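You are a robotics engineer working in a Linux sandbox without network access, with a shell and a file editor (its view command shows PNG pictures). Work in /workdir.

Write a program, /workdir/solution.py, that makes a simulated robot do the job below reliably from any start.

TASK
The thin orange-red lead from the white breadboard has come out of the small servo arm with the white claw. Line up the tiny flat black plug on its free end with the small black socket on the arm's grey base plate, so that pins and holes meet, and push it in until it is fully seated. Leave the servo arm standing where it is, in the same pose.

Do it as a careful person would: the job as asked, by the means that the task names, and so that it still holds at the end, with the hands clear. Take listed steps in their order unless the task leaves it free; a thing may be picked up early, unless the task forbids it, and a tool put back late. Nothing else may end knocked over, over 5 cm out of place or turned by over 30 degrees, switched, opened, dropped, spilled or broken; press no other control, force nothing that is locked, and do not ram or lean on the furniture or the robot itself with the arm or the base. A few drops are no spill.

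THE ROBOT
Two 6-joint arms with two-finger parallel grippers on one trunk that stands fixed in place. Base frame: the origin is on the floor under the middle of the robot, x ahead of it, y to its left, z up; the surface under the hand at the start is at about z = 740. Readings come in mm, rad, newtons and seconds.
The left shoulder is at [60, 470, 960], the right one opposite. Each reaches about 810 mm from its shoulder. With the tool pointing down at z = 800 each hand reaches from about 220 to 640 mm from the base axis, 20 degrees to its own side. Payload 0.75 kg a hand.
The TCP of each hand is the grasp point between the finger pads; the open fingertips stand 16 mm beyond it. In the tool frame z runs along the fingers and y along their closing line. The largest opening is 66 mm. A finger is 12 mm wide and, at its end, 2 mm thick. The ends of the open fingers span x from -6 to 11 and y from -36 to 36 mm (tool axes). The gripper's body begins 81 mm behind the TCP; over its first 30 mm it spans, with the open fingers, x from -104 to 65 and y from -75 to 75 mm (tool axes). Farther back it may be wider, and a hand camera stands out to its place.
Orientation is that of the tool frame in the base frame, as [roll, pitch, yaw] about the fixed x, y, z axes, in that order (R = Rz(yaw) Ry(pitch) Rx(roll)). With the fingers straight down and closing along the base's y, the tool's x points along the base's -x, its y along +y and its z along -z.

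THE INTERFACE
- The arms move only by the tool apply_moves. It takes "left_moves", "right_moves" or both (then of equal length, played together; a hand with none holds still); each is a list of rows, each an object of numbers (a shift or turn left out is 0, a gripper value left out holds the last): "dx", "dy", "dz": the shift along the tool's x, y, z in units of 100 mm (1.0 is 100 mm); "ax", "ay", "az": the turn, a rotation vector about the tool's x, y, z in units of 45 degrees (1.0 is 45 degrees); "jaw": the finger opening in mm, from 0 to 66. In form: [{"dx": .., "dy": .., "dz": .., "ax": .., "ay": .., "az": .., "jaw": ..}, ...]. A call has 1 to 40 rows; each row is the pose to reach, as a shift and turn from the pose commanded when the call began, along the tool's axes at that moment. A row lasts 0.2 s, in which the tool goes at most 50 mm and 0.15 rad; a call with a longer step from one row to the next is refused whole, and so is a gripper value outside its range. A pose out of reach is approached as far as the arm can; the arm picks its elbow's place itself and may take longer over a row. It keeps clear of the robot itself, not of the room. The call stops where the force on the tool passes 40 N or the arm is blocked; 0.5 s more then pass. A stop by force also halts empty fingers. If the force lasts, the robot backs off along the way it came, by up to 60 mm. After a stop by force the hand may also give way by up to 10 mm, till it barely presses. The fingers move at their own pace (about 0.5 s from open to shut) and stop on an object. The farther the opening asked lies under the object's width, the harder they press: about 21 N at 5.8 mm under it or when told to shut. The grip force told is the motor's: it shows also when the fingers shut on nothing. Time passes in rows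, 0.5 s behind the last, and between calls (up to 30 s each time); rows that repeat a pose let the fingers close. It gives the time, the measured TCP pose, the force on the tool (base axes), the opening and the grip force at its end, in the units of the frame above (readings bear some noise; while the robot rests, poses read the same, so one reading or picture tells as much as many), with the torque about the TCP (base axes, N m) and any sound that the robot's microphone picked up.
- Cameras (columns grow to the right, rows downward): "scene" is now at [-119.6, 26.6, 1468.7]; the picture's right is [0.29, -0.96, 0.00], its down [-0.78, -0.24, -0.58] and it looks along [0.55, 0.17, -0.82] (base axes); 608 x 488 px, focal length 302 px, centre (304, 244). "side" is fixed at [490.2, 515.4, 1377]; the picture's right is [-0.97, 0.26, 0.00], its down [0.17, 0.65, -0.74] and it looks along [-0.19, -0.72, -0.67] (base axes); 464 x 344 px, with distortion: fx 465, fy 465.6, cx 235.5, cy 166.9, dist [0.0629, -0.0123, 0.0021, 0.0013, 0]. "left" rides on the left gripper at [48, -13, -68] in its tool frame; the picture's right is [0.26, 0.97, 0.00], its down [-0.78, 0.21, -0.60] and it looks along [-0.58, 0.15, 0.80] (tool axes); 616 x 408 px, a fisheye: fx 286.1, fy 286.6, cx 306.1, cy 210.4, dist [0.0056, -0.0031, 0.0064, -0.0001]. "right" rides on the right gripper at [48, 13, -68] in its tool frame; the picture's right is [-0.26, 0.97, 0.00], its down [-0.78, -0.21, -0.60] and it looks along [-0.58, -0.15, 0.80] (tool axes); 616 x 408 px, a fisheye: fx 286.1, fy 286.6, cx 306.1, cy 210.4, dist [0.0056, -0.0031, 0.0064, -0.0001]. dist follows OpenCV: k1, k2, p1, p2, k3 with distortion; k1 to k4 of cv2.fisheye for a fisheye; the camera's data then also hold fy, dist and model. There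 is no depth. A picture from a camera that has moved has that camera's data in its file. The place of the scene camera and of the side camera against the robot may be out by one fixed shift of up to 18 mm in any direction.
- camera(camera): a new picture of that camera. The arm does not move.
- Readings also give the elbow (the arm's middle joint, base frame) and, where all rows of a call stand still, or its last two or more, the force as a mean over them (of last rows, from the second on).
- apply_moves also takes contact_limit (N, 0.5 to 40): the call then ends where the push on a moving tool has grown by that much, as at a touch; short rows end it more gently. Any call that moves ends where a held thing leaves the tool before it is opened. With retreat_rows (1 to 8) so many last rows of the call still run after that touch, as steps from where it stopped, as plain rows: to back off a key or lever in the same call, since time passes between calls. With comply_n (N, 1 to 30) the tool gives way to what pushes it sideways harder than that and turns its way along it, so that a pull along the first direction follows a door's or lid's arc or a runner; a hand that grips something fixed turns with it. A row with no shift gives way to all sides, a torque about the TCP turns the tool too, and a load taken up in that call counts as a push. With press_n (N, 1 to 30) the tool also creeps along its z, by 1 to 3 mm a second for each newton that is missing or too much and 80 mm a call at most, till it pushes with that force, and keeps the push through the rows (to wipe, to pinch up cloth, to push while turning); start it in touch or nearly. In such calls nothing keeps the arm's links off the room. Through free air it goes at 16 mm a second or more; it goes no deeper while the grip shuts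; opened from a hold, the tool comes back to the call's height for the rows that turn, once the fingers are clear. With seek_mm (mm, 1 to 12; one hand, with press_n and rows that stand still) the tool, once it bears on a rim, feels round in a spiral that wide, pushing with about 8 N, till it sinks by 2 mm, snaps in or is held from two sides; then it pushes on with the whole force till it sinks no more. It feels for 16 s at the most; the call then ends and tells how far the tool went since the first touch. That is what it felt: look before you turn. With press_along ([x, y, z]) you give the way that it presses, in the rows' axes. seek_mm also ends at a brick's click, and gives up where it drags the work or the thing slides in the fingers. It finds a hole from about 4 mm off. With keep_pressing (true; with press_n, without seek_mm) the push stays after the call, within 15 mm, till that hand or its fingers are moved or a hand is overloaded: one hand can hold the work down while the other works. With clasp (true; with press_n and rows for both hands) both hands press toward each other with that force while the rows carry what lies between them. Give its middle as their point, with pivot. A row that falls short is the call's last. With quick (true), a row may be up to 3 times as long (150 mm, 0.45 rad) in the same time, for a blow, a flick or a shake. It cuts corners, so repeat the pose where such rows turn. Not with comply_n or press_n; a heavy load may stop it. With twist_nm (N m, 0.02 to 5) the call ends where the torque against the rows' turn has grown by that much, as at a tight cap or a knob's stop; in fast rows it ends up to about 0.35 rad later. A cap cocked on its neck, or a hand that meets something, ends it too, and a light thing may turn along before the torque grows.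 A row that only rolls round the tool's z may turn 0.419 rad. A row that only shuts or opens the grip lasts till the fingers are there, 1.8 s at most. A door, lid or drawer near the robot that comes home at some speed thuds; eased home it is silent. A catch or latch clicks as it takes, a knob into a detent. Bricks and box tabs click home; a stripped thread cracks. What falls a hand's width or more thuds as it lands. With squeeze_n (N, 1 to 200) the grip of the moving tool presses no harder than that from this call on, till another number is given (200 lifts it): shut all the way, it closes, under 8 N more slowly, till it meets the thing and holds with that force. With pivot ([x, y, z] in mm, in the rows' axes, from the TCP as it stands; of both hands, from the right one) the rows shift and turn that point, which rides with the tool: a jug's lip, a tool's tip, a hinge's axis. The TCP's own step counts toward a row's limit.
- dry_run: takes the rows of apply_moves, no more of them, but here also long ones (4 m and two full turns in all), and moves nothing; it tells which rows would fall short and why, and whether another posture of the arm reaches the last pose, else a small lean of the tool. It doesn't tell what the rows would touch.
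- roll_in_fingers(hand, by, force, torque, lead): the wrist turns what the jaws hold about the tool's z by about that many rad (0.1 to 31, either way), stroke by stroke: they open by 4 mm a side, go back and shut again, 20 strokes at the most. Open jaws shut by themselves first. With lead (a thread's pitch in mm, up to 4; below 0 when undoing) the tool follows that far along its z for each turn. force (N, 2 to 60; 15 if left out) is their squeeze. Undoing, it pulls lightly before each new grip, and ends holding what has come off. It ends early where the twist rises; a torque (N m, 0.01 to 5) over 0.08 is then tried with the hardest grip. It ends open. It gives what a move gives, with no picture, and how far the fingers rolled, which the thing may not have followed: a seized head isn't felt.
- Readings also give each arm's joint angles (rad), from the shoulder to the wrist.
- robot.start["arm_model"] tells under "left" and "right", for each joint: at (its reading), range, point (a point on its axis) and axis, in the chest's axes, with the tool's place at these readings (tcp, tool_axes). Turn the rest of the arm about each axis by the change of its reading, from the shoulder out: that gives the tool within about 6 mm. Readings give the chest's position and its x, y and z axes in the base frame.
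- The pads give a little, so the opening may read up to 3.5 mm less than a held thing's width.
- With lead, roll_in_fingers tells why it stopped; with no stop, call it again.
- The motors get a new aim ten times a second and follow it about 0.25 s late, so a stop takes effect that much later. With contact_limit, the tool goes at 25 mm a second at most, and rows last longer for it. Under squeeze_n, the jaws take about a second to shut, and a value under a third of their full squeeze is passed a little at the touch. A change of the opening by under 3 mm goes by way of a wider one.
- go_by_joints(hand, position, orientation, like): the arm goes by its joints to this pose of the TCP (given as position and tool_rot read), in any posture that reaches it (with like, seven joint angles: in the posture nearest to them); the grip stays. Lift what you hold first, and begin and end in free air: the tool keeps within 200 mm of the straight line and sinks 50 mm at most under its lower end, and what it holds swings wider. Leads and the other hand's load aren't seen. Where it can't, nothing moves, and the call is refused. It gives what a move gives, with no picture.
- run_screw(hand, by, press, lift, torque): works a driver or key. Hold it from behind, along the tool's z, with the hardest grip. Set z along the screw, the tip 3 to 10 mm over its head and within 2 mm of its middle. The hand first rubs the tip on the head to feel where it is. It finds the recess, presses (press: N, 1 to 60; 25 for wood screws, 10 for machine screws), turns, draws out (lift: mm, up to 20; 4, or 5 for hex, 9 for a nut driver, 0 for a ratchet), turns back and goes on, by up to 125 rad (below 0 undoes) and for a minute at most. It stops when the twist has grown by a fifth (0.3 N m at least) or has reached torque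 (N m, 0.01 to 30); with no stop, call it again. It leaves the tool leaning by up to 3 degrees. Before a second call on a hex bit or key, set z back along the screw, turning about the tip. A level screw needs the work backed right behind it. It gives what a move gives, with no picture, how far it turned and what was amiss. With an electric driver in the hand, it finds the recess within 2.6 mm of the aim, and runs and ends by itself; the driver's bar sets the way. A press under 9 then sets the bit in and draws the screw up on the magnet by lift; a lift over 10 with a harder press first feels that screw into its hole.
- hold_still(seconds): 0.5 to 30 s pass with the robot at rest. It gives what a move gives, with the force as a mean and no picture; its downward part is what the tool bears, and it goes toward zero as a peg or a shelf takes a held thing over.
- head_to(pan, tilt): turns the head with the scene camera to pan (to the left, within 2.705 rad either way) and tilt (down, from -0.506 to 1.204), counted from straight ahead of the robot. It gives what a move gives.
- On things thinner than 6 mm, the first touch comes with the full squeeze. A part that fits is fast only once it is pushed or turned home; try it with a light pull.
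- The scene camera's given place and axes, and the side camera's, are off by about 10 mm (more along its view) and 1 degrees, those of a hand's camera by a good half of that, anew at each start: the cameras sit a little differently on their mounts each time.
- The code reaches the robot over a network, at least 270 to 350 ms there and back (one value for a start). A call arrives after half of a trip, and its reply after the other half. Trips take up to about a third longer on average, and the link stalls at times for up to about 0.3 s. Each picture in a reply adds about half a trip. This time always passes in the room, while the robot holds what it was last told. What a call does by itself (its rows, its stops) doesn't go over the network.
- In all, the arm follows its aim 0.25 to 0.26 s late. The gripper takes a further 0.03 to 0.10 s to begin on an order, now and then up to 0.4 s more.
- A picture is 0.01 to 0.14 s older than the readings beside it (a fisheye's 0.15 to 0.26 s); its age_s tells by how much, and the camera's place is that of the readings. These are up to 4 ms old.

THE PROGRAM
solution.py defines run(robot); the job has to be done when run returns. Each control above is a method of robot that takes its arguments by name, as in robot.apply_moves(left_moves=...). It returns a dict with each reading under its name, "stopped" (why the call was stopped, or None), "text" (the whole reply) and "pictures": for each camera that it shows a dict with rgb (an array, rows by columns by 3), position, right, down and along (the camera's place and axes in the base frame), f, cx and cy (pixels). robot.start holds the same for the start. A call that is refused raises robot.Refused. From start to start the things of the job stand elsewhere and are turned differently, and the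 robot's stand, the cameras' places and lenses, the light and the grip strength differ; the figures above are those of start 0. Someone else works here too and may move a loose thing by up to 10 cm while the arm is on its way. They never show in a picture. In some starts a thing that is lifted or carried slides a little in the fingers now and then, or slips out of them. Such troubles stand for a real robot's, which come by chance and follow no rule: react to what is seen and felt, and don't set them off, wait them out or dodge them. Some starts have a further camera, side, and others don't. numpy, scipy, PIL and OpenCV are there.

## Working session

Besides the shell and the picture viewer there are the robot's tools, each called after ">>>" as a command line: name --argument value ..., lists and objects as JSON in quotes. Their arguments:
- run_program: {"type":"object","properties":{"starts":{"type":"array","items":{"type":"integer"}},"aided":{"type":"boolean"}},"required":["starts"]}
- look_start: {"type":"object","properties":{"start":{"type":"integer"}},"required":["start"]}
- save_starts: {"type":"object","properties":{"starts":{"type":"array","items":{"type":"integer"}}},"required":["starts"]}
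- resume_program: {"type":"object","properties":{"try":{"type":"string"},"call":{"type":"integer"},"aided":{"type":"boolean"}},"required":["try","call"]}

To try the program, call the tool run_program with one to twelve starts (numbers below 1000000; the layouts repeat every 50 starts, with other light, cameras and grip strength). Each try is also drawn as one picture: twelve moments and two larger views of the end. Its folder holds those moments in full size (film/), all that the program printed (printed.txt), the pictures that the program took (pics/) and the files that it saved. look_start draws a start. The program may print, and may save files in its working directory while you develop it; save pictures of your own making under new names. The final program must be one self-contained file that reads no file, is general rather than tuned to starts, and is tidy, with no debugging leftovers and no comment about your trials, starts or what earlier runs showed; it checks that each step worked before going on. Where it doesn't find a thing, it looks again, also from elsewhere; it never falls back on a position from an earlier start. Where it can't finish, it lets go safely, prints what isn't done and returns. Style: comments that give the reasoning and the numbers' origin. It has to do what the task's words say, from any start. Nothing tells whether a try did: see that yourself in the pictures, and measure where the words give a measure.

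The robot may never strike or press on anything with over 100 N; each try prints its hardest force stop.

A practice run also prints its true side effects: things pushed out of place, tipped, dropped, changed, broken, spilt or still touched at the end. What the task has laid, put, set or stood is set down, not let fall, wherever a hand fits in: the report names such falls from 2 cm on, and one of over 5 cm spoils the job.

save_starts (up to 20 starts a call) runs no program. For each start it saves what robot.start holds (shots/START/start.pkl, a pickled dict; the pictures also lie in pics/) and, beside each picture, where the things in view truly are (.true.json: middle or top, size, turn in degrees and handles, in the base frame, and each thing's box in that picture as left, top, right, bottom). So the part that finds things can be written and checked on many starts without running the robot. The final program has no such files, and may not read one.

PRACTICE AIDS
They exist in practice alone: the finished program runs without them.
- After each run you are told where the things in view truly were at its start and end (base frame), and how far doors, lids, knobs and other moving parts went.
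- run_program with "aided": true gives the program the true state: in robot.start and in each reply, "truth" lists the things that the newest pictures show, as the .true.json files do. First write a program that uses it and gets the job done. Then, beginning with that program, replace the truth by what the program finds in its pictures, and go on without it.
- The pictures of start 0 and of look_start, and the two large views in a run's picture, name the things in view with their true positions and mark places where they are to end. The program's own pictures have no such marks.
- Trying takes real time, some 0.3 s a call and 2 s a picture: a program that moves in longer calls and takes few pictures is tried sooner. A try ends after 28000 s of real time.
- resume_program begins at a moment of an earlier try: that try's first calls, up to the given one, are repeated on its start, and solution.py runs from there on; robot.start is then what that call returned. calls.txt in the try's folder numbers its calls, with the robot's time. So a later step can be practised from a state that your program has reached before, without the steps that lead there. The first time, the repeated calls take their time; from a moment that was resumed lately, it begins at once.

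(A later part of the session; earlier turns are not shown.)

>>> run_program --starts '[20005,20012,20038,20042,20044,20047,20000,20004,20008,20014,20016,20017]' --aided true

```text
start 20005: the program ran to its end; ended at 293 s after 132 calls; force stops 0; side effects: none; picture: runs/088_start20005/film.png
truly, at the start (base frame, mm): servo lead rig plug middle [381.0, 77.0, 746.0], turned 31.0 degrees; servo claw rig middle [359.0, -158.0, 765.0], turned 98.0 degrees; claw finger middle [359.0, -18.0, 828.0], turned to 17.5 degrees (shut 0.0, open 35.0); claw thumb middle [319.0, -24.0, 828.0], turned to 17.5 degrees (shut 0.0, open 35.0); claw wrist middle [351.0, -58.0, 815.0], turned to 0.0 degrees (shut -75.0, open 75.0); claw turntable middle [363.0, -158.0, 815.0], turned to -0.0 degrees (shut -75.0, open 75.0); claw boom middle [361.0, -111.0, 826.0], turned to -0.0 degrees (shut -25.0, open 50.0); roll knob middle [494.0, 244.0, 769.0], turned to -0.0 degrees (shut -150.0, open 150.0); tilt knob middle [513.0, 219.0, 769.0], turned to -50.0 degrees (shut -150.0, open 150.0); pan knob middle [474.0, 269.0, 769.0], turned to 0.0 degrees (shut -150.0, open 150.0); claw knob middle [533.0, 194.0, 769.0], turned to 0.0 degrees (shut -150.0, open 150.0); servo lead middle [543.0, 157.0, 761.0]; knob board middle [522.0, 237.0, 760.0], turned -52.0 degrees; crocodile clip middle [550.0, 312.0, 800.0], turned -142.0 degrees; claw wire middle [566.0, 294.0, 798.0]; crocodile clip middle [609.0, 238.0, 793.0], turned -142.0 degrees
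truly, at the end (base frame, mm): servo lead rig plug middle [346.0, -213.0, 762.0], turned 97.0 degrees; servo claw rig middle [359.0, -158.0, 765.0], turned 98.0 degrees; stripboard middle [475.0, -645.0, 748.0], turned -84.0 degrees; pliers middle [557.0, -666.0, 748.0], turned -94.0 degrees; claw turntable middle [363.0, -158.0, 815.0], turned to 0.0 degrees (shut -75.0, open 75.0); weight disc middle [599.0, 313.0, 768.0], turned -102.0 degrees; test cube middle [650.0, -385.0, 748.0], turned -78.0 degrees; fibreboard base plate middle [632.0, 401.0, 742.0], turned -113.0 degrees; crocodile clip middle [561.0, 232.0, 781.0], turned -176.0 degrees; pan wire middle [565.0, 231.0, 779.0]; screw dish middle [680.0, -460.0, 753.0], turned -90.0 degrees; knob board middle [491.0, 185.0, 761.0], turned -85.0 degrees; claw boom middle [361.0, -111.0, 826.0], turned to -0.1 degrees (shut -25.0, open 50.0); pen middle [730.0, -600.0, 745.0], turned -80.0 degrees; claw wrist middle [351.0, -58.0, 815.0], turned to 0.0 degrees (shut -75.0, open 75.0); crocodile clip middle [566.0, 138.0, 771.0], turned -176.0 degrees
truly, parts that move: claw finger turns from 0 (shut) to 35 (open) degrees: 17.5 at the start, 17.5 to 17.5 on the way, 17.5 at the end; claw thumb turns from 0 (shut) to 35 (open) degrees: 17.5 at the start, 17.5 to 17.5 on the way, 17.5 at the end; claw wrist turns from -75 (shut) to 75 (open) degrees: 0 at the start, 0 to 0 on the way, 0 at the end; claw turntable turns from -75 (shut) to 75 (open) degrees: -0 at the start, -0 to -0 on the way, 0 at the end; claw boom turns from -25 (shut) to 50 (open) degrees: -0 at the start, -0.1 to -0 on the way, -0.1 at the end; roll knob turns from -150 (shut) to 150 (open) degrees: -0 at the start, -0 to -0 on the way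, -0 at the end; tilt knob turns from -150 (shut) to 150 (open) degrees: -50 at the start, -50 to -50 on the way, -50 at the end; pan knob turns from -150 (shut) to 150 (open) degrees: 0 at the start, 0 to 0 on the way, 0 at the end
stored s.pkl 30
[40] [381.1  71.2 745.1] yaw 31 tilt 3 46 grip none
aim [0. 0. 0.] 0.97
lead 0.6 1.0
dragged 6.27 left [190.1 -81.4] 50.0
[79] [539.  -22.3 747.3] yaw 84 tilt 19 46 grip 2.3 right w3 lean 33 open 14
   wound 0.00 est 598
slack 11.82
  [111] ['heard: snap']
ins 0 -0.7 0 [ 0.1 -0.3 -0.2 -0.1  0.   0. ] 2.2
The socket lies at the end of the lead's reach, so the breadboard may have been drawn along.
END 132 292.7 TRUE [346.0, -213.0, 762.0] inrig [-52.7  20.5  22. ] yaw 97.0 tilt 0

start 20012: the program ran to its end; ended at 301 s after 132 calls; force stops 0; side effects: none; picture: runs/088_start20012/film.png
truly, at the start (base frame, mm): servo lead rig plug middle [411.0, 97.0, 746.0], turned -97.0 degrees; servo claw rig middle [369.0, -105.0, 765.0], turned 75.0 degrees; claw thumb middle [386.0, 34.0, 828.0], turned to 17.5 degrees (shut 0.0, open 35.0); claw finger middle [424.0, 24.0, 828.0], turned to 17.5 degrees (shut 0.0, open 35.0); claw turntable middle [372.0, -106.0, 815.0], turned to -0.0 degrees (shut -75.0, open 75.0); claw boom middle [390.0, -63.0, 826.0], turned to -0.0 degrees (shut -25.0, open 50.0); claw wrist middle [401.0, -10.0, 815.0], turned to 0.0 degrees (shut -75.0, open 75.0); pan knob middle [474.0, 269.0, 769.0], turned to 0.0 degrees (shut -150.0, open 150.0); knob board middle [522.0, 237.0, 760.0], turned -52.0 degrees; crocodile clip middle [550.0, 312.0, 800.0], turned -142.0 degrees; claw wire middle [566.0, 294.0, 798.0]; roll wire middle [553.0, 316.0, 793.0]; pan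 wire middle [555.0, 315.0, 794.0]; servo lead middle [586.0, 191.0, 758.0]; crocodile clip middle [609.0, 238.0, 793.0], turned -142.0 degrees; tilt wire middle [599.0, 280.0, 801.0]
truly, at the end (base frame, mm): servo lead rig plug middle [335.0, -150.0, 762.0], turned 74.0 degrees; servo claw rig middle [369.0, -105.0, 765.0], turned 75.0 degrees; crocodile clip middle [544.0, 273.0, 804.0], turned -164.0 degrees; stripboard middle [475.0, -645.0, 748.0], turned -84.0 degrees; weight disc middle [598.0, 313.0, 768.0], turned -102.0 degrees; pliers middle [557.0, -666.0, 748.0], turned -94.0 degrees; fibreboard base plate middle [632.0, 401.0, 742.0], turned -113.0 degrees; tilt knob middle [475.0, 202.0, 769.0], turned to -50.0 degrees (shut -150.0, open 150.0); knob board middle [490.0, 216.0, 760.0], turned -74.0 degrees; breadboard middle [626.0, 250.0, 804.0], turned -164.0 degrees; test cube middle [650.0, -385.0, 748.0], turned -78.0 degrees; claw knob middle [484.0, 172.0, 769.0], turned to 0.0 degrees (shut -150.0, open 150.0); screw dish middle [680.0, -460.0, 753.0], turned -90.0 degrees; crocodile clip middle [569.0, 184.0, 786.0], turned -164.0 degrees; claw turntable middle [372.0, -106.0, 815.0], turned to -0.0 degrees (shut -75.0, open 75.0); claw boom middle [390.0, -63.0, 826.0], turned to -0.2 degrees (shut -25.0, open 50.0)
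truly, parts that move: claw thumb turns from 0 (shut) to 35 (open) degrees: 17.5 at the start, 17.5 to 17.5 on the way, 17.5 at the end; claw finger turns from 0 (shut) to 35 (open) degrees: 17.5 at the start, 17.5 to 17.5 on the way, 17.5 at the end; claw turntable turns from -75 (shut) to 75 (open) degrees: -0 at the start, -0 to -0 on the way, -0 at the end; claw boom turns from -25 (shut) to 50 (open) degrees: -0 at the start, -0.2 to -0 on the way, -0.2 at the end; claw wrist turns from -75 (shut) to 75 (open) degrees: 0 at the start, 0 to 0.1 on the way, 0.1 at the end; pan knob turns from -150 (shut) to 150 (open) degrees: 0 at the start, 0 to 0 on the way, -0 at the end; tilt knob turns from -150 (shut) to 150 (open) degrees: -50 at the start, -50 to -50 on the way, -50 at the end; claw knob turns from -150 (shut) to 150 (open) degrees: 0 at the start, 0 to 0 on the way, 0 at the end
stored s.pkl 31
[41] [409.9  98.9 745.2] yaw -94 tilt 2 46 grip none
aim [-1.  0. -0.] 0.99
lead 0.8 1.0
dragged 6.06 left [-135.5   11.7] -50.0
[77] [282.4 128.8 745.6] yaw -127 tilt 2 35 grip 2.9 right w3 lean 30 open 17
   wound 0.00 est 526
slack 11.98
  [111] ['heard: snap']
ins 0 -0.7 0 [ 0.3  0.2  0.5  0.1 -0.   0. ] 2.2
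The socket lies at the end of the lead's reach, so the breadboard may have been drawn along.
END 132 300.7 TRUE [335.0, -150.0, 762.0] inrig [-52.3  21.2  22. ] yaw 74.0 tilt 0

start 20038: the program ran to its end; ended at 283 s after 133 calls; force stops 0; side effects: none; picture: runs/088_start20038/film.png
truly, at the start (base frame, mm): servo lead rig plug middle [463.0, 129.0, 746.0], turned -151.0 degrees; servo claw rig middle [405.0, -131.0, 765.0], turned 76.0 degrees; claw turntable middle [408.0, -132.0, 815.0], turned to -0.0 degrees (shut -75.0, open 75.0); claw boom middle [425.0, -88.0, 826.0], turned to -0.0 degrees (shut -25.0, open 50.0); claw wrist middle [435.0, -35.0, 815.0], turned to 0.0 degrees (shut -75.0, open 75.0); claw thumb middle [419.0, 8.0, 828.0], turned to 17.5 degrees (shut 0.0, open 35.0); claw finger middle [457.0, -1.0, 828.0], turned to 17.5 degrees (shut 0.0, open 35.0); pan knob middle [524.0, 269.0, 769.0], turned to 0.0 degrees (shut -150.0, open 150.0); roll knob middle [544.0, 244.0, 769.0], turned to -0.0 degrees (shut -150.0, open 150.0)
truly, at the end (base frame, mm): servo lead rig plug middle [372.0, -177.0, 762.0], turned 76.0 degrees; servo claw rig middle [405.0, -131.0, 765.0], turned 76.0 degrees; stripboard middle [525.0, -645.0, 748.0], turned -84.0 degrees; pliers middle [607.0, -666.0, 748.0], turned -94.0 degrees; claw turntable middle [408.0, -132.0, 815.0], turned to 0.0 degrees (shut -75.0, open 75.0); knob board middle [522.0, 199.0, 762.0], turned -93.0 degrees; weight disc middle [648.0, 313.0, 768.0], turned -102.0 degrees; crocodile clip middle [599.0, 234.0, 776.0], turned 178.0 degrees; pan wire middle [604.0, 234.0, 776.0]; fibreboard base plate middle [682.0, 400.0, 742.0], turned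 -113.0 degrees; test cube middle [700.0, -385.0, 748.0], turned -78.0 degrees; claw boom middle [425.0, -88.0, 826.0], turned to -0.1 degrees (shut -25.0, open 50.0); screw dish middle [730.0, -460.0, 753.0], turned -90.0 degrees
truly, parts that move: claw turntable turns from -75 (shut) to 75 (open) degrees: -0 at the start, -0 to -0 on the way, 0 at the end; claw boom turns from -25 (shut) to 50 (open) degrees: -0 at the start, -0.1 to -0 on the way, -0.1 at the end; claw wrist turns from -75 (shut) to 75 (open) degrees: 0 at the start, 0 to 0 on the way, 0 at the end; claw thumb turns from 0 (shut) to 35 (open) degrees: 17.5 at the start, 17.5 to 17.5 on the way, 17.5 at the end; claw finger turns from 0 (shut) to 35 (open) degrees: 17.5 at the start, 17.5 to 17.5 on the way, 17.5 at the end; pan knob turns from -150 (shut) to 150 (open) degrees: 0 at the start, 0 to 0 on the way, 0 at the end; roll knob turns from -150 (shut) to 150 (open) degrees: -0 at the start, -0 to -0 on the way, 0 at the end; tilt knob turns from -150 (shut) to 150 (open) degrees: -50 at the start, -50 to -50 on the way, -50 at the end
stored s.pkl 31
[41] [468.  128.6 745. ] yaw -152 tilt 0 42 grip none
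aim [0. 0. 0.] 0.98
lead 1.7 1.0
dragged 4.11 left [-156.6   -0.7] -25.0
[78] [323.6 133.9 745.1] yaw -145 tilt 4 46 grip 2.2 right w3 lean 34 open 17
   wound 0.00 est 564
slack 11.98
  [112] ['heard: snap']
ins 0 -0.7 0 [-0.2 -0.4 -0.3 -0.1  0.1 -0.1] 2.0
The socket lies at the end of the lead's reach, so the breadboard may have been drawn along.
END 133 282.4 TRUE [372.0, -177.0, 762.0] inrig [-52.6  20.9  22. ] yaw 76.0 tilt 0

start 20042: the program ran to its end; ended at 297 s after 136 calls; force stops 0; side effects: none; picture: runs/088_start20042/film.png
truly, at the start (base frame, mm): servo lead rig plug middle [503.0, 117.0, 746.0], turned 17.0 degrees; servo claw rig middle [468.0, -119.0, 765.0], turned 151.0 degrees; claw thumb middle [337.0, -70.0, 828.0], turned to 17.5 degrees (shut 0.0, open 35.0); claw finger middle [356.0, -35.0, 828.0], turned to 17.5 degrees (shut 0.0, open 35.0); claw wrist middle [383.0, -66.0, 815.0], turned to 0.0 degrees (shut -75.0, open 75.0); claw boom middle [432.0, -89.0, 826.0], turned to -0.0 degrees (shut -25.0, open 50.0); claw turntable middle [470.0, -116.0, 815.0], turned to -0.0 degrees (shut -75.0, open 75.0)
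truly, at the end (base frame, mm): servo lead rig plug middle [504.0, -162.0, 762.0], turned 150.0 degrees; servo claw rig middle [468.0, -119.0, 765.0], turned 151.0 degrees; stripboard middle [525.0, -595.0, 748.0], turned -84.0 degrees; roll knob middle [529.0, 282.0, 769.0], turned to -0.0 degrees (shut -150.0, open 150.0); pliers middle [607.0, -616.0, 748.0], turned -94.0 degrees; tilt knob middle [536.0, 252.0, 769.0], turned to -50.0 degrees (shut -150.0, open 150.0); knob board middle [552.0, 265.0, 760.0], turned -76.0 degrees; weight disc middle [648.0, 363.0, 768.0], turned -102.0 degrees; fibreboard base plate middle [682.0, 450.0, 742.0], turned -113.0 degrees; claw turntable middle [470.0, -116.0, 815.0], turned to 0.0 degrees (shut -75.0, open 75.0); breadboard middle [689.0, 296.0, 800.0], turned -165.0 degrees; claw boom middle [432.0, -89.0, 826.0], turned to -0.1 degrees (shut -25.0, open 50.0); test cube middle [700.0, -335.0, 748.0], turned -78.0 degrees; screw dish middle [730.0, -410.0, 753.0], turned -90.0 degrees; claw thumb middle [337.0, -70.0, 828.0], turned to 17.5 degrees (shut 0.0, open 35.0); claw wrist middle [383.0, -66.0, 815.0], turned to 0.0 degrees (shut -75.0, open 75.0)
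truly, parts that move: claw thumb turns from 0 (shut) to 35 (open) degrees: 17.5 at the start, 17.5 to 17.5 on the way, 17.5 at the end; claw finger turns from 0 (shut) to 35 (open) degrees: 17.5 at the start, 17.5 to 17.5 on the way, 17.5 at the end; claw wrist turns from -75 (shut) to 75 (open) degrees: 0 at the start, 0 to 0 on the way, 0 at the end; claw boom turns from -25 (shut) to 50 (open) degrees: -0 at the start, -0.1 to -0 on the way, -0.1 at the end; claw turntable turns from -75 (shut) to 75 (open) degrees: -0 at the start, -0 to -0 on the way, 0 at the end; roll knob turns from -150 (shut) to 150 (open) degrees: -0 at the start, -0 to -0 on the way, -0 at the end; tilt knob turns from -150 (shut) to 150 (open) degrees: -50 at the start, -50 to -50 on the way, -50 at the end; pan knob turns from -150 (shut) to 150 (open) degrees: 0 at the start, 0 to 0 on the way, -0 at the end
stored s.pkl 34
[44] [507.5 113.8 745.2] yaw 17 tilt 4 46 grip none
aim [0. 0. 0.] 1.02
lead 1.1 1.0
dragged 9.74 left [-101.   -16.4] 50.0
[80] [381.9 100.5 745.5] yaw 87 tilt 4 46 grip 1.1 right w3 lean 37 open 14
   wound 0.00 est 558
slack 11.59
  [115] ['heard: snap']
ins 0 -0.7 0 [-0.1 -0.6  0.2  0.   0.  -0.1] 2.1
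The socket lies at the end of the lead's reach, so the breadboard may have been drawn along.
END 136 296.6 TRUE [504.0, -162.0, 762.0] inrig [-52.3  20.2  22. ] yaw 150.0 tilt 0

start 20044: the program ran to its end; ended at 187 s after 94 calls; force stops 0; side effects: none; picture: runs/088_start20044/film.png
truly, at the start (base frame, mm): servo lead rig plug middle [361.0, 1.0, 746.0], turned 147.0 degrees; servo claw rig middle [369.0, -160.0, 765.0], turned 10.0 degrees; claw turntable middle [370.0, -164.0, 815.0], turned to -0.0 degrees (shut -75.0, open 75.0); claw boom middle [416.0, -162.0, 826.0], turned to -0.0 degrees (shut -25.0, open 50.0); claw wrist middle [469.0, -149.0, 815.0], turned to 0.0 degrees (shut -75.0, open 75.0); claw finger middle [509.0, -156.0, 828.0], turned to 17.5 degrees (shut 0.0, open 35.0); claw thumb middle [502.0, -118.0, 828.0], turned to 17.5 degrees (shut 0.0, open 35.0); servo lead middle [567.0, 108.0, 764.0]; knob board middle [572.0, 187.0, 760.0], turned -52.0 degrees; crocodile clip middle [600.0, 262.0, 800.0], turned -142.0 degrees
truly, at the end (base frame, mm): servo lead rig plug middle [314.0, -148.0, 762.0], turned 9.0 degrees; servo claw rig middle [369.0, -160.0, 765.0], turned 10.0 degrees; claw boom middle [416.0, -162.0, 826.0], turned to -0.1 degrees (shut -25.0, open 50.0); claw turntable middle [370.0, -164.0, 815.0], turned to 0.0 degrees (shut -75.0, open 75.0); stripboard middle [525.0, -695.0, 748.0], turned -84.0 degrees; crocodile clip middle [579.0, 215.0, 802.0], turned -165.0 degrees; pan wire middle [586.0, 216.0, 794.0]; claw wrist middle [469.0, -149.0, 815.0], turned to 0.0 degrees (shut -75.0, open 75.0); claw finger middle [509.0, -156.0, 828.0], turned to 17.5 degrees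 (shut 0.0, open 35.0); claw wire middle [587.0, 193.0, 799.0]; weight disc middle [648.0, 263.0, 768.0], turned -102.0 degrees; fibreboard base plate middle [682.0, 351.0, 742.0], turned -113.0 degrees; pliers middle [607.0, -716.0, 748.0], turned -94.0 degrees; knob board middle [523.0, 160.0, 760.0], turned -77.0 degrees; test cube middle [700.0, -435.0, 748.0], turned -78.0 degrees; claw thumb middle [502.0, -118.0, 828.0], turned to 17.5 degrees (shut 0.0, open 35.0)
truly, parts that move: claw turntable turns from -75 (shut) to 75 (open) degrees: -0 at the start, -0 to -0 on the way, 0 at the end; claw boom turns from -25 (shut) to 50 (open) degrees: -0 at the start, -0.1 to -0 on the way, -0.1 at the end; claw wrist turns from -75 (shut) to 75 (open) degrees: 0 at the start, 0 to 0 on the way, 0 at the end; claw finger turns from 0 (shut) to 35 (open) degrees: 17.5 at the start, 17.5 to 17.5 on the way, 17.5 at the end; claw thumb turns from 0 (shut) to 35 (open) degrees: 17.5 at the start, 17.5 to 17.5 on the way, 17.5 at the end; claw knob turns from -150 (shut) to 150 (open) degrees: 0 at the start, 0 to 0 on the way, -0 at the end; tilt knob turns from -150 (shut) to 150 (open) degrees: -50 at the start, -50 to -50 on the way, -50 at the end; roll knob turns from -150 (shut) to 150 (open) degrees: -0 at the start, -0 to -0 on the way, -0 at the end
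stored s.pkl 30
[40] [357.8   5.6 747.1] yaw 149 tilt 1 46 grip 2.2 right w3 lean -28 open 14
   wound 0.00 est 558
slack 11.98
  [73] ['heard: snap']
ins 0 0 0 [ 0.  -0.2  0.2 -0.  -0.  -0.1] 2.2
The socket lies at the end of the lead's reach, so the breadboard may have been drawn along.
END 94 186.9 TRUE [314.0, -148.0, 762.0] inrig [-52.1  21.4  22. ] yaw 9.0 tilt 0

start 20047: the program ran to its end; ended at 186 s after 93 calls; force stops 0; side effects: none; picture: runs/088_start20047/film.png
truly, at the start (base frame, mm): servo lead rig plug middle [402.0, 142.0, 746.0], turned 112.0 degrees; servo claw rig middle [429.0, -24.0, 765.0], turned 53.0 degrees; claw turntable middle [432.0, -26.0, 815.0], turned to -0.0 degrees (shut -75.0, open 75.0); claw boom middle [465.0, 7.0, 826.0], turned to -0.0 degrees (shut -25.0, open 50.0); claw wrist middle [495.0, 52.0, 815.0], turned to 0.0 degrees (shut -75.0, open 75.0); claw thumb middle [498.0, 98.0, 828.0], turned to 17.5 degrees (shut 0.0, open 35.0); claw finger middle [529.0, 74.0, 828.0], turned to 17.5 degrees (shut 0.0, open 35.0); pan knob middle [574.0, 319.0, 769.0], turned to 0.0 degrees (shut -150.0, open 150.0); servo lead middle [607.0, 220.0, 766.0]; roll knob middle [594.0, 294.0, 769.0], turned to -0.0 degrees (shut -150.0, open 150.0)
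truly, at the end (base frame, mm): servo lead rig plug middle [381.0, -53.0, 762.0], turned 53.0 degrees; servo claw rig middle [429.0, -24.0, 765.0], turned 53.0 degrees; stripboard middle [575.0, -595.0, 748.0], turned -84.0 degrees; knob board middle [579.0, 263.0, 760.0], turned -73.0 degrees; pliers middle [657.0, -616.0, 748.0], turned -94.0 degrees; weight disc middle [699.0, 363.0, 768.0], turned -102.0 degrees; claw thumb middle [498.0, 98.0, 828.0], turned to 17.5 degrees (shut 0.0, open 35.0); breadboard middle [714.0, 300.0, 804.0], turned -163.0 degrees; fibreboard base plate middle [732.0, 451.0, 742.0], turned -113.0 degrees
truly, parts that move: claw turntable turns from -75 (shut) to 75 (open) degrees: -0 at the start, -0 to -0 on the way, 0 at the end; claw boom turns from -25 (shut) to 50 (open) degrees: -0 at the start, -0.1 to -0 on the way, -0.1 at the end; claw wrist turns from -75 (shut) to 75 (open) degrees: 0 at the start, 0 to 0 on the way, 0 at the end; claw thumb turns from 0 (shut) to 35 (open) degrees: 17.5 at the start, 17.5 to 17.5 on the way, 17.5 at the end; claw finger turns from 0 (shut) to 35 (open) degrees: 17.5 at the start, 17.5 to 17.5 on the way, 17.5 at the end; pan knob turns from -150 (shut) to 150 (open) degrees: 0 at the start, 0 to 0 on the way, -0 at the end; roll knob turns from -150 (shut) to 150 (open) degrees: -0 at the start, -0 to -0 on the way, -0 at the end; tilt knob turns from -150 (shut) to 150 (open) degrees: -50 at the start, -50 to -50 on the way, -50 at the end
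stored s.pkl 30
[40] [407.2 140.9 746.2] yaw 112 tilt 1 46 grip 1.1 left w3 lean -28 open 11
   wound 0.00 est 531
slack 11.98
  [71] ['heard: snap']
ins 0 0 0 [-0.2 -0.6  2.2 -0.3  0.   0. ] 2.0
The socket lies at the end of the lead's reach, so the breadboard may have been drawn along.
END 93 185.5 TRUE [381.0, -53.0, 762.0] inrig [-52.   20.9  22. ] yaw 53.0 tilt 0

start 20000: the program ran to its end; ended at 279 s after 134 calls; force stops 0; side effects: none; picture: runs/088_start20000/film.png
truly, at the start (base frame, mm): servo lead rig plug middle [517.0, 95.0, 746.0], turned 15.0 degrees; servo claw rig middle [414.0, -9.0, 765.0], turned -151.0 degrees; claw thumb middle [303.0, -94.0, 828.0], turned to 17.5 degrees (shut 0.0, open 35.0); claw finger middle [284.0, -60.0, 828.0], turned to 17.5 degrees (shut 0.0, open 35.0); claw wrist middle [324.0, -53.0, 815.0], turned to 0.0 degrees (shut -75.0, open 75.0); claw boom middle [369.0, -24.0, 826.0], turned to -0.0 degrees (shut -25.0, open 50.0); claw turntable middle [412.0, -6.0, 815.0], turned to -0.0 degrees (shut -75.0, open 75.0); pan knob middle [524.0, 269.0, 769.0], turned to 0.0 degrees (shut -150.0, open 150.0); roll knob middle [544.0, 244.0, 769.0], turned to -0.0 degrees (shut -150.0, open 150.0); crocodile clip middle [600.0, 312.0, 800.0], turned -142.0 degrees; knob board middle [572.0, 237.0, 760.0], turned -52.0 degrees; roll wire middle [603.0, 316.0, 793.0]; claw wire middle [616.0, 294.0, 798.0]; pan wire middle [605.0, 315.0, 794.0]; tilt wire middle [649.0, 280.0, 801.0]; crocodile clip middle [658.0, 238.0, 793.0], turned -142.0 degrees
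truly, at the end (base frame, mm): servo lead rig plug middle [470.0, -2.0, 762.0], turned -156.0 degrees; servo claw rig middle [414.0, -9.0, 765.0], turned -150.0 degrees; crocodile clip middle [600.0, 312.0, 800.0], turned -142.0 degrees; pan knob middle [524.0, 269.0, 769.0], turned to 0.0 degrees (shut -150.0, open 150.0); stripboard middle [525.0, -645.0, 748.0], turned -84.0 degrees; roll wire middle [603.0, 316.0, 793.0]; pan wire middle [605.0, 315.0, 794.0]; claw wire middle [616.0, 294.0, 798.0]; roll knob middle [544.0, 244.0, 769.0], turned to -0.0 degrees (shut -150.0, open 150.0); timer chip middle [663.0, 309.0, 804.0], turned -142.0 degrees; pliers middle [607.0, -665.0, 748.0], turned -94.0 degrees; tilt wire middle [649.0, 280.0, 801.0]; tilt knob middle [563.0, 219.0, 769.0], turned to -50.0 degrees (shut -150.0, open 150.0); knob board middle [572.0, 237.0, 760.0], turned -52.0 degrees; weight disc middle [648.0, 313.0, 768.0], turned -102.0 degrees; capacitor middle [674.0, 286.0, 814.0], turned -142.0 degrees
truly, parts that move: claw thumb turns from 0 (shut) to 35 (open) degrees: 17.5 at the start, 17.5 to 17.5 on the way, 17.5 at the end; claw finger turns from 0 (shut) to 35 (open) degrees: 17.5 at the start, 17.5 to 17.5 on the way, 17.5 at the end; claw wrist turns from -75 (shut) to 75 (open) degrees: 0 at the start, 0 to 0 on the way, 0 at the end; claw boom turns from -25 (shut) to 50 (open) degrees: -0 at the start, -0.1 to -0 on the way, -0.1 at the end; claw turntable turns from -75 (shut) to 75 (open) degrees: -0 at the start, -0 to -0 on the way, -0 at the end; pan knob turns from -150 (shut) to 150 (open) degrees: 0 at the start, 0 to 0 on the way, 0 at the end; roll knob turns from -150 (shut) to 150 (open) degrees: -0 at the start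, -0 to -0 on the way, -0 at the end; tilt knob turns from -150 (shut) to 150 (open) degrees: -50 at the start, -50 to -50 on the way, -50 at the end
stored s.pkl 35
[45] [520.5  93.6 745.1] yaw 14 tilt 2 46 grip 10.2 left w3 lean -12 open 25
   wound 0.00 est 365
aim [ 0. -1. -0.] 0.97
lead 1.4 1.0
dragged 5.31 left [-88.9 129.1] 0.0
[82] [424.6 230.  745.1] yaw 31 tilt 4 27 grip 3.2 left w3 lean -28 open 11
   wound 0.00 est 365
  [113] ['heard: snap']
ins 0 0 0 [-0.   0.5  0.7  0.1 -0.   0.1] 2.0
END 134 278.8 TRUE [470.0, -2.0, 762.0] inrig [-52.   21.9  22. ] yaw -156.0 tilt 0

start 20004: the program ran to its end; ended at 184 s after 95 calls; force stops 0; side effects: none; picture: runs/088_start20004/film.png
truly, at the start (base frame, mm): servo lead rig plug middle [376.0, 93.0, 746.0], turned 7.0 degrees; servo claw rig middle [445.0, -194.0, 765.0], turned -107.0 degrees; claw boom middle [423.0, -236.0, 826.0], turned to -0.0 degrees (shut -25.0, open 50.0); claw turntable middle [442.0, -193.0, 815.0], turned to -0.0 degrees (shut -75.0, open 75.0); claw finger middle [386.0, -321.0, 828.0], turned to 17.5 degrees (shut 0.0, open 35.0); claw wrist middle [410.0, -288.0, 815.0], turned to 0.0 degrees (shut -75.0, open 75.0); pan knob middle [524.0, 219.0, 769.0], turned to 0.0 degrees (shut -150.0, open 150.0); claw thumb middle [424.0, -333.0, 828.0], turned to 17.5 degrees (shut 0.0, open 35.0); servo lead middle [557.0, 159.0, 758.0]; claw knob middle [583.0, 144.0, 769.0], turned to 0.0 degrees (shut -150.0, open 150.0); knob board middle [572.0, 187.0, 760.0], turned -52.0 degrees; crocodile clip middle [600.0, 262.0, 800.0], turned -142.0 degrees; claw wire middle [616.0, 244.0, 798.0]; roll wire middle [603.0, 266.0, 793.0]; pan wire middle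 [605.0, 265.0, 794.0]; crocodile clip middle [659.0, 188.0, 793.0], turned -142.0 degrees
truly, at the end (base frame, mm): servo lead rig plug middle [480.0, -151.0, 762.0], turned -112.0 degrees; servo claw rig middle [445.0, -194.0, 765.0], turned -107.0 degrees; claw thumb middle [424.0, -333.0, 828.0], turned to 17.5 degrees (shut 0.0, open 35.0); claw finger middle [386.0, -321.0, 828.0], turned to 17.5 degrees (shut 0.0, open 35.0); claw wrist middle [410.0, -288.0, 815.0], turned to 0.0 degrees (shut -75.0, open 75.0); claw boom middle [423.0, -236.0, 826.0], turned to -0.1 degrees (shut -25.0, open 50.0); claw turntable middle [441.0, -193.0, 815.0], turned to 0.0 degrees (shut -75.0, open 75.0); stripboard middle [525.0, -695.0, 748.0], turned -84.0 degrees; crocodile clip middle [600.0, 262.0, 800.0], turned -142.0 degrees; pliers middle [607.0, -716.0, 748.0], turned -94.0 degrees; test cube middle [700.0, -435.0, 748.0], turned -78.0 degrees; weight disc middle [649.0, 263.0, 768.0], turned -102.0 degrees; breadboard middle [684.0, 271.0, 806.0], turned -142.0 degrees; fibreboard base plate middle [682.0, 350.0, 742.0], turned -113.0 degrees; tilt knob middle [563.0, 169.0, 769.0], turned to -50.0 degrees (shut -150.0, open 150.0); knob board middle [572.0, 187.0, 760.0], turned -52.0 degrees
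truly, parts that move: claw boom turns from -25 (shut) to 50 (open) degrees: -0 at the start, -0.1 to -0 on the way, -0.1 at the end; claw turntable turns from -75 (shut) to 75 (open) degrees: -0 at the start, -0 to -0 on the way, 0 at the end; claw finger turns from 0 (shut) to 35 (open) degrees: 17.5 at the start, 17.5 to 17.5 on the way, 17.5 at the end; claw wrist turns from -75 (shut) to 75 (open) degrees: 0 at the start, 0 to 0 on the way, 0 at the end; pan knob turns from -150 (shut) to 150 (open) degrees: 0 at the start, 0 to 0 on the way, 0 at the end; claw thumb turns from 0 (shut) to 35 (open) degrees: 17.5 at the start, 17.5 to 17.5 on the way, 17.5 at the end; claw knob turns from -150 (shut) to 150 (open) degrees: 0 at the start, 0 to 0 on the way, 0 at the end; roll knob turns from -150 (shut) to 150 (open) degrees: -0 at the start, -0 to -0 on the way, -0 at the end
stored s.pkl 32
[42] [374.7  94.1 746. ] yaw 7 tilt 4 46 grip 2.4 right w3 lean 48 open 11
   wound 0.00 est 461
  [74] ['heard: snap']
ins 0 -0.7 0 [-0.3 -0.4  0.4 -0.1 -0.   0. ] 2.0
END 95 183.6 TRUE [480.0, -151.0, 762.0] inrig [-51.4  20.9  22. ] yaw -112.0 tilt 0

start 20008: the program ran to its end; ended at 191 s after 93 calls; force stops 0; side effects: none; picture: runs/088_start20008/film.png
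truly, at the start (base frame, mm): servo lead rig plug middle [435.0, 144.0, 746.0], turned 71.0 degrees; servo claw rig middle [448.0, -88.0, 765.0], turned -63.0 degrees; claw boom middle [461.0, -134.0, 826.0], turned to -0.0 degrees (shut -25.0, open 50.0); claw turntable middle [445.0, -90.0, 815.0], turned to -0.0 degrees (shut -75.0, open 75.0); claw wrist middle [488.0, -180.0, 815.0], turned to 0.0 degrees (shut -75.0, open 75.0); claw finger middle [493.0, -221.0, 828.0], turned to 17.5 degrees (shut 0.0, open 35.0); claw thumb middle [528.0, -203.0, 828.0], turned to 17.5 degrees (shut 0.0, open 35.0); pan knob middle [524.0, 269.0, 769.0], turned to 0.0 degrees (shut -150.0, open 150.0); roll knob middle [544.0, 244.0, 769.0], turned to -0.0 degrees (shut -150.0, open 150.0); tilt knob middle [563.0, 219.0, 769.0], turned to -50.0 degrees (shut -150.0, open 150.0); knob board middle [572.0, 237.0, 760.0], turned -52.0 degrees; crocodile clip middle [600.0, 312.0, 800.0], turned -142.0 degrees; roll wire middle [603.0, 316.0, 793.0]; claw wire middle [616.0, 294.0, 798.0]; pan wire middle [605.0, 315.0, 794.0]; servo lead middle [612.0, 183.0, 759.0]
truly, at the end (base frame, mm): servo lead rig plug middle [443.0, -32.0, 762.0], turned -64.0 degrees; servo claw rig middle [448.0, -88.0, 765.0], turned -63.0 degrees; claw finger middle [493.0, -221.0, 828.0], turned to 17.5 degrees (shut 0.0, open 35.0); crocodile clip middle [600.0, 312.0, 800.0], turned -142.0 degrees; stripboard middle [525.0, -645.0, 748.0], turned -84.0 degrees; pan knob middle [524.0, 269.0, 769.0], turned to 0.0 degrees (shut -150.0, open 150.0); claw thumb middle [528.0, -203.0, 828.0], turned to 17.5 degrees (shut 0.0, open 35.0); claw wrist middle [488.0, -180.0, 815.0], turned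 to 0.0 degrees (shut -75.0, open 75.0); pliers middle [607.0, -666.0, 748.0], turned -94.0 degrees; weight disc middle [649.0, 313.0, 768.0], turned -102.0 degrees; claw boom middle [461.0, -134.0, 826.0], turned to -0.1 degrees (shut -25.0, open 50.0); knob board middle [572.0, 237.0, 760.0], turned -52.0 degrees; breadboard middle [684.0, 321.0, 806.0], turned -142.0 degrees; fibreboard base plate middle [682.0, 401.0, 742.0], turned -113.0 degrees; crocodile clip middle [658.0, 238.0, 793.0], turned -142.0 degrees; test cube middle [700.0, -385.0, 748.0], turned -78.0 degrees
truly, parts that move: claw boom turns from -25 (shut) to 50 (open) degrees: -0 at the start, -0.1 to -0 on the way, -0.1 at the end; claw turntable turns from -75 (shut) to 75 (open) degrees: -0 at the start, -0 to -0 on the way, 0 at the end; claw wrist turns from -75 (shut) to 75 (open) degrees: 0 at the start, 0 to 0 on the way, 0 at the end; claw finger turns from 0 (shut) to 35 (open) degrees: 17.5 at the start, 17.5 to 17.5 on the way, 17.5 at the end; claw thumb turns from 0 (shut) to 35 (open) degrees: 17.5 at the start, 17.5 to 17.5 on the way, 17.5 at the end; pan knob turns from -150 (shut) to 150 (open) degrees: 0 at the start, 0 to 0 on the way, 0 at the end; roll knob turns from -150 (shut) to 150 (open) degrees: -0 at the start, -0 to -0 on the way, -0 at the end; tilt knob turns from -150 (shut) to 150 (open) degrees: -50 at the start, -50 to -50 on the way, -50 at the end
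stored s.pkl 31
[41] [435.7 147.3 746.2] yaw 72 tilt 1 46 grip 0.9 left w12 lean -23 open 20
   wound 0.01 est 415
  [71] ['heard: snap']
ins 0 1 0 [-0.5  0.1  0.5 -0.1  0.3  0.2] 11.2
END 93 190.5 TRUE [443.0, -32.0, 762.0] inrig [-52.2  21.   22. ] yaw -64.0 tilt 0

start 20014: the program ran to its end; ended at 179 s after 90 calls; force stops 0; side effects: none; picture: runs/088_start20014/film.png
truly, at the start (base frame, mm): servo lead rig plug middle [416.0, 80.0, 746.0], turned -91.0 degrees; servo claw rig middle [396.0, -113.0, 765.0], turned -87.0 degrees; claw boom middle [389.0, -160.0, 826.0], turned to -0.0 degrees (shut -25.0, open 50.0); claw turntable middle [392.0, -113.0, 815.0], turned to -0.0 degrees (shut -75.0, open 75.0); claw finger middle [383.0, -252.0, 828.0], turned to 17.5 degrees (shut 0.0, open 35.0); claw wrist middle [394.0, -213.0, 815.0], turned to 0.0 degrees (shut -75.0, open 75.0); claw thumb middle [422.0, -251.0, 828.0], turned to 17.5 degrees (shut 0.0, open 35.0); roll knob middle [544.0, 244.0, 769.0], turned to -0.0 degrees (shut -150.0, open 150.0); pan knob middle [524.0, 269.0, 769.0], turned to 0.0 degrees (shut -150.0, open 150.0); knob board middle [572.0, 237.0, 760.0], turned -52.0 degrees; servo lead middle [610.0, 184.0, 758.0]; crocodile clip middle [600.0, 312.0, 800.0], turned -142.0 degrees; claw wire middle [616.0, 294.0, 798.0]; roll wire middle [603.0, 316.0, 793.0]; pan wire middle [605.0, 315.0, 794.0]; crocodile clip middle [658.0, 238.0, 793.0], turned -142.0 degrees
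truly, at the end (base frame, mm): servo lead rig plug middle [414.0, -60.0, 762.0], turned -89.0 degrees; servo claw rig middle [396.0, -113.0, 765.0], turned -87.0 degrees; claw finger middle [383.0, -252.0, 828.0], turned to 17.5 degrees (shut 0.0, open 35.0); claw thumb middle [422.0, -250.0, 828.0], turned to 17.5 degrees (shut 0.0, open 35.0); claw wrist middle [394.0, -213.0, 815.0], turned to 0.0 degrees (shut -75.0, open 75.0); stripboard middle [525.0, -645.0, 748.0], turned -84.0 degrees; claw boom middle [389.0, -160.0, 826.0], turned to -0.1 degrees (shut -25.0, open 50.0); pliers middle [607.0, -665.0, 748.0], turned -94.0 degrees; weight disc middle [648.0, 313.0, 768.0], turned -102.0 degrees; breadboard middle [684.0, 321.0, 806.0], turned -142.0 degrees; knob board middle [572.0, 237.0, 760.0], turned -52.0 degrees; fibreboard base plate middle [682.0, 401.0, 742.0], turned -113.0 degrees; claw turntable middle [392.0, -113.0, 815.0], turned to 0.0 degrees (shut -75.0, open 75.0); test cube middle [700.0, -385.0, 748.0], turned -78.0 degrees; screw dish middle [730.0, -460.0, 753.0], turned -90.0 degrees; servo lead middle [577.0, 129.0, 771.0]
truly, parts that move: claw boom turns from -25 (shut) to 50 (open) degrees: -0 at the start, -0.1 to -0 on the way, -0.1 at the end; claw turntable turns from -75 (shut) to 75 (open) degrees: -0 at the start, -0 to -0 on the way, 0 at the end; claw finger turns from 0 (shut) to 35 (open) degrees: 17.5 at the start, 17.5 to 17.5 on the way, 17.5 at the end; claw wrist turns from -75 (shut) to 75 (open) degrees: 0 at the start, 0 to 0 on the way, 0 at the end; claw thumb turns from 0 (shut) to 35 (open) degrees: 17.5 at the start, 17.5 to 17.5 on the way, 17.5 at the end; roll knob turns from -150 (shut) to 150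 (open) degrees: -0 at the start, -0 to -0 on the way, -0 at the end; pan knob turns from -150 (shut) to 150 (open) degrees: 0 at the start, 0 to 0 on the way, 0 at the end; tilt knob turns from -150 (shut) to 150 (open) degrees: -50 at the start, -50 to -50 on the way, -50 at the end
stored s.pkl 30
[40] [406.   80.7 746.4] yaw -91 tilt 1 44 grip 0.6 left w12 lean 31 open 20
   wound 0.00 est 433
  [68] ['heard: snap']
ins 0 2 0 [0.1 0.2 0.4 0.2 0.  0.1] 11.2
END 90 178.5 TRUE [414.0, -60.0, 762.0] inrig [-52.   20.7  22. ] yaw -89.0 tilt 0

start 20016: the program ran to its end; ended at 214 s after 96 calls; force stops 0; side effects: none; picture: runs/088_start20016/film.png
truly, at the start (base frame, mm): servo lead rig plug middle [416.0, 111.0, 746.0], turned -100.0 degrees; servo claw rig middle [386.0, -99.0, 765.0], turned 29.0 degrees; claw turntable middle [388.0, -102.0, 815.0], turned to -0.0 degrees (shut -75.0, open 75.0); claw boom middle [431.0, -84.0, 826.0], turned to -0.0 degrees (shut -25.0, open 50.0); pan knob middle [524.0, 219.0, 769.0], turned to 0.0 degrees (shut -150.0, open 150.0); claw thumb middle [497.0, -14.0, 828.0], turned to 17.5 degrees (shut 0.0, open 35.0); roll knob middle [544.0, 194.0, 769.0], turned to -0.0 degrees (shut -150.0, open 150.0); claw wrist middle [476.0, -55.0, 815.0], turned to 0.0 degrees (shut -75.0, open 75.0); tilt knob middle [563.0, 169.0, 769.0], turned to -50.0 degrees (shut -150.0, open 150.0); claw finger middle [516.0, -48.0, 828.0], turned to 17.5 degrees (shut 0.0, open 35.0); knob board middle [572.0, 187.0, 760.0], turned -52.0 degrees; claw knob middle [583.0, 144.0, 769.0], turned to 0.0 degrees (shut -150.0, open 150.0); crocodile clip middle [600.0, 262.0, 800.0], turned -142.0 degrees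; roll wire middle [603.0, 266.0, 793.0]; claw wire middle [616.0, 244.0, 798.0]; pan wire middle [605.0, 265.0, 794.0]
truly, at the end (base frame, mm): servo lead rig plug middle [330.0, -106.0, 762.0], turned 24.0 degrees; servo claw rig middle [386.0, -99.0, 765.0], turned 29.0 degrees; crocodile clip middle [582.0, 250.0, 800.0], turned -154.0 degrees; pan wire middle [587.0, 251.0, 794.0]; stripboard middle [525.0, -695.0, 748.0], turned -84.0 degrees; claw wire middle [594.0, 229.0, 798.0]; roll knob middle [514.0, 192.0, 769.0], turned to -0.0 degrees (shut -150.0, open 150.0); claw turntable middle [388.0, -102.0, 815.0], turned to 0.0 degrees (shut -75.0, open 75.0); test cube middle [700.0, -435.0, 748.0], turned -78.0 degrees; tilt wire middle [624.0, 209.0, 802.0]; weight disc middle [649.0, 263.0, 768.0], turned -102.0 degrees; pliers middle [607.0, -716.0, 748.0], turned -94.0 degrees; tilt knob middle [530.0, 164.0, 769.0], turned to -50.0 degrees (shut -150.0, open 150.0); knob board middle [542.0, 181.0, 760.0], turned -62.0 degrees; fibreboard base plate middle [682.0, 351.0, 742.0], turned -113.0 degrees; claw boom middle [431.0, -84.0, 826.0], turned to -0.1 degrees (shut -25.0, open 50.0)
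truly, parts that move: claw turntable turns from -75 (shut) to 75 (open) degrees: -0 at the start, -0 to -0 on the way, 0 at the end; claw boom turns from -25 (shut) to 50 (open) degrees: -0 at the start, -0.1 to -0 on the way, -0.1 at the end; pan knob turns from -150 (shut) to 150 (open) degrees: 0 at the start, 0 to 0 on the way, -0 at the end; claw thumb turns from 0 (shut) to 35 (open) degrees: 17.5 at the start, 17.5 to 17.5 on the way, 17.5 at the end; roll knob turns from -150 (shut) to 150 (open) degrees: -0 at the start, -0 to -0 on the way, -0 at the end; claw wrist turns from -75 (shut) to 75 (open) degrees: 0 at the start, 0 to 0 on the way, 0 at the end; tilt knob turns from -150 (shut) to 150 (open) degrees: -50 at the start, -50 to -50 on the way, -50 at the end; claw finger turns from 0 (shut) to 35 (open) degrees: 17.5 at the start, 17.5 to 17.5 on the way, 17.5 at the end
stored s.pkl 30
[40] [417.  107.2 745.1] yaw -99 tilt 1 44 grip 3.9 right w3 lean 48 open 17
   wound 0.00 est 507
slack 11.98
  [75] ['heard: snap']
ins 0 -1 0 [-0.2  0.1 -1.2 -0.1 -0.1  0.1] 2.2
The socket lies at the end of the lead's reach, so the breadboard may have been drawn along.
END 96 213.6 TRUE [330.0, -106.0, 762.0] inrig [-52.4  21.   22. ] yaw 24.0 tilt 0

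start 20017: the program ran to its end; ended at 241 s after 95 calls; force stops 1, the hardest at 40 N; side effects: none; picture: runs/088_start20017/film.png
truly, at the start (base frame, mm): servo lead rig plug middle [347.0, -22.0, 746.0], turned -37.0 degrees; servo claw rig middle [447.0, -98.0, 765.0], turned -148.0 degrees; claw thumb middle [339.0, -188.0, 828.0], turned to 17.5 degrees (shut 0.0, open 35.0); claw finger middle [319.0, -154.0, 828.0], turned to 17.5 degrees (shut 0.0, open 35.0); claw wrist middle [358.0, -145.0, 815.0], turned to 0.0 degrees (shut -75.0, open 75.0); claw boom middle [402.0, -115.0, 826.0], turned to -0.0 degrees (shut -25.0, open 50.0); claw turntable middle [445.0, -95.0, 815.0], turned to -0.0 degrees (shut -75.0, open 75.0); servo lead middle [536.0, 118.0, 766.0]; pan knob middle [524.0, 219.0, 769.0], turned to 0.0 degrees (shut -150.0, open 150.0); knob board middle [572.0, 187.0, 760.0], turned -52.0 degrees
truly, at the end (base frame, mm): servo lead rig plug middle [503.0, -91.0, 762.0], turned -150.0 degrees; servo claw rig middle [448.0, -99.0, 765.0], turned -149.0 degrees; claw thumb middle [339.0, -187.0, 828.0], turned to 17.5 degrees (shut 0.0, open 35.0); stripboard middle [525.0, -695.0, 748.0], turned -84.0 degrees; claw finger middle [318.0, -153.0, 828.0], turned to 17.5 degrees (shut 0.0, open 35.0); claw wrist middle [359.0, -145.0, 815.0], turned to 0.1 degrees (shut -75.0, open 75.0); crocodile clip middle [600.0, 262.0, 800.0], turned -142.0 degrees; roll wire middle [603.0, 266.0, 793.0]; pan wire middle [605.0, 265.0, 794.0]; pan knob middle [524.0, 219.0, 769.0], turned to 0.0 degrees (shut -150.0, open 150.0); claw boom middle [403.0, -115.0, 826.0], turned to -0.1 degrees (shut -25.0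, open 50.0); claw wire middle [616.0, 244.0, 798.0]; test cube middle [700.0, -435.0, 748.0], turned -78.0 degrees; pliers middle [607.0, -716.0, 748.0], turned -94.0 degrees; roll knob middle [544.0, 194.0, 769.0], turned to 0.0 degrees (shut -150.0, open 150.0); claw turntable middle [446.0, -96.0, 815.0], turned to -0.0 degrees (shut -75.0, open 75.0)
truly, parts that move: claw thumb turns from 0 (shut) to 35 (open) degrees: 17.5 at the start, 17.5 to 17.5 on the way, 17.5 at the end; claw finger turns from 0 (shut) to 35 (open) degrees: 17.5 at the start, 17.5 to 17.5 on the way, 17.5 at the end; claw wrist turns from -75 (shut) to 75 (open) degrees: 0 at the start, 0 to 0.1 on the way, 0.1 at the end; claw boom turns from -25 (shut) to 50 (open) degrees: -0 at the start, -0.1 to -0 on the way, -0.1 at the end; claw turntable turns from -75 (shut) to 75 (open) degrees: -0 at the start, -0 to -0 on the way, -0 at the end; pan knob turns from -150 (shut) to 150 (open) degrees: 0 at the start, 0 to 0 on the way, 0 at the end; claw knob turns from -150 (shut) to 150 (open) degrees: 0 at the start, 0 to 0 on the way, 0 at the end; tilt knob turns from -150 (shut) to 150 (open) degrees: -50 at the start, -50 to -50 on the way, -50 at the end
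stored s.pkl 32
[43] [347.9 -25.4 745.2] yaw -38 tilt 22 46 grip 4.6 right w3 lean 3 open 22
   wound 0.00 est 376
  [71] ['heard: snap', 'stopped in row 3 (right hand): the force on the tool passed its limit at 40 N (the readings are from after the stop); the commanded pose is now the measured one']
ins 0 8 0 [-0.6 -0.9  6.4 -0.  -0.5  0.5] 2.2
END 95 240.8 TRUE [503.0, -91.0, 762.0] inrig [-51.3  21.5  22. ] yaw -150.0 tilt 0
```

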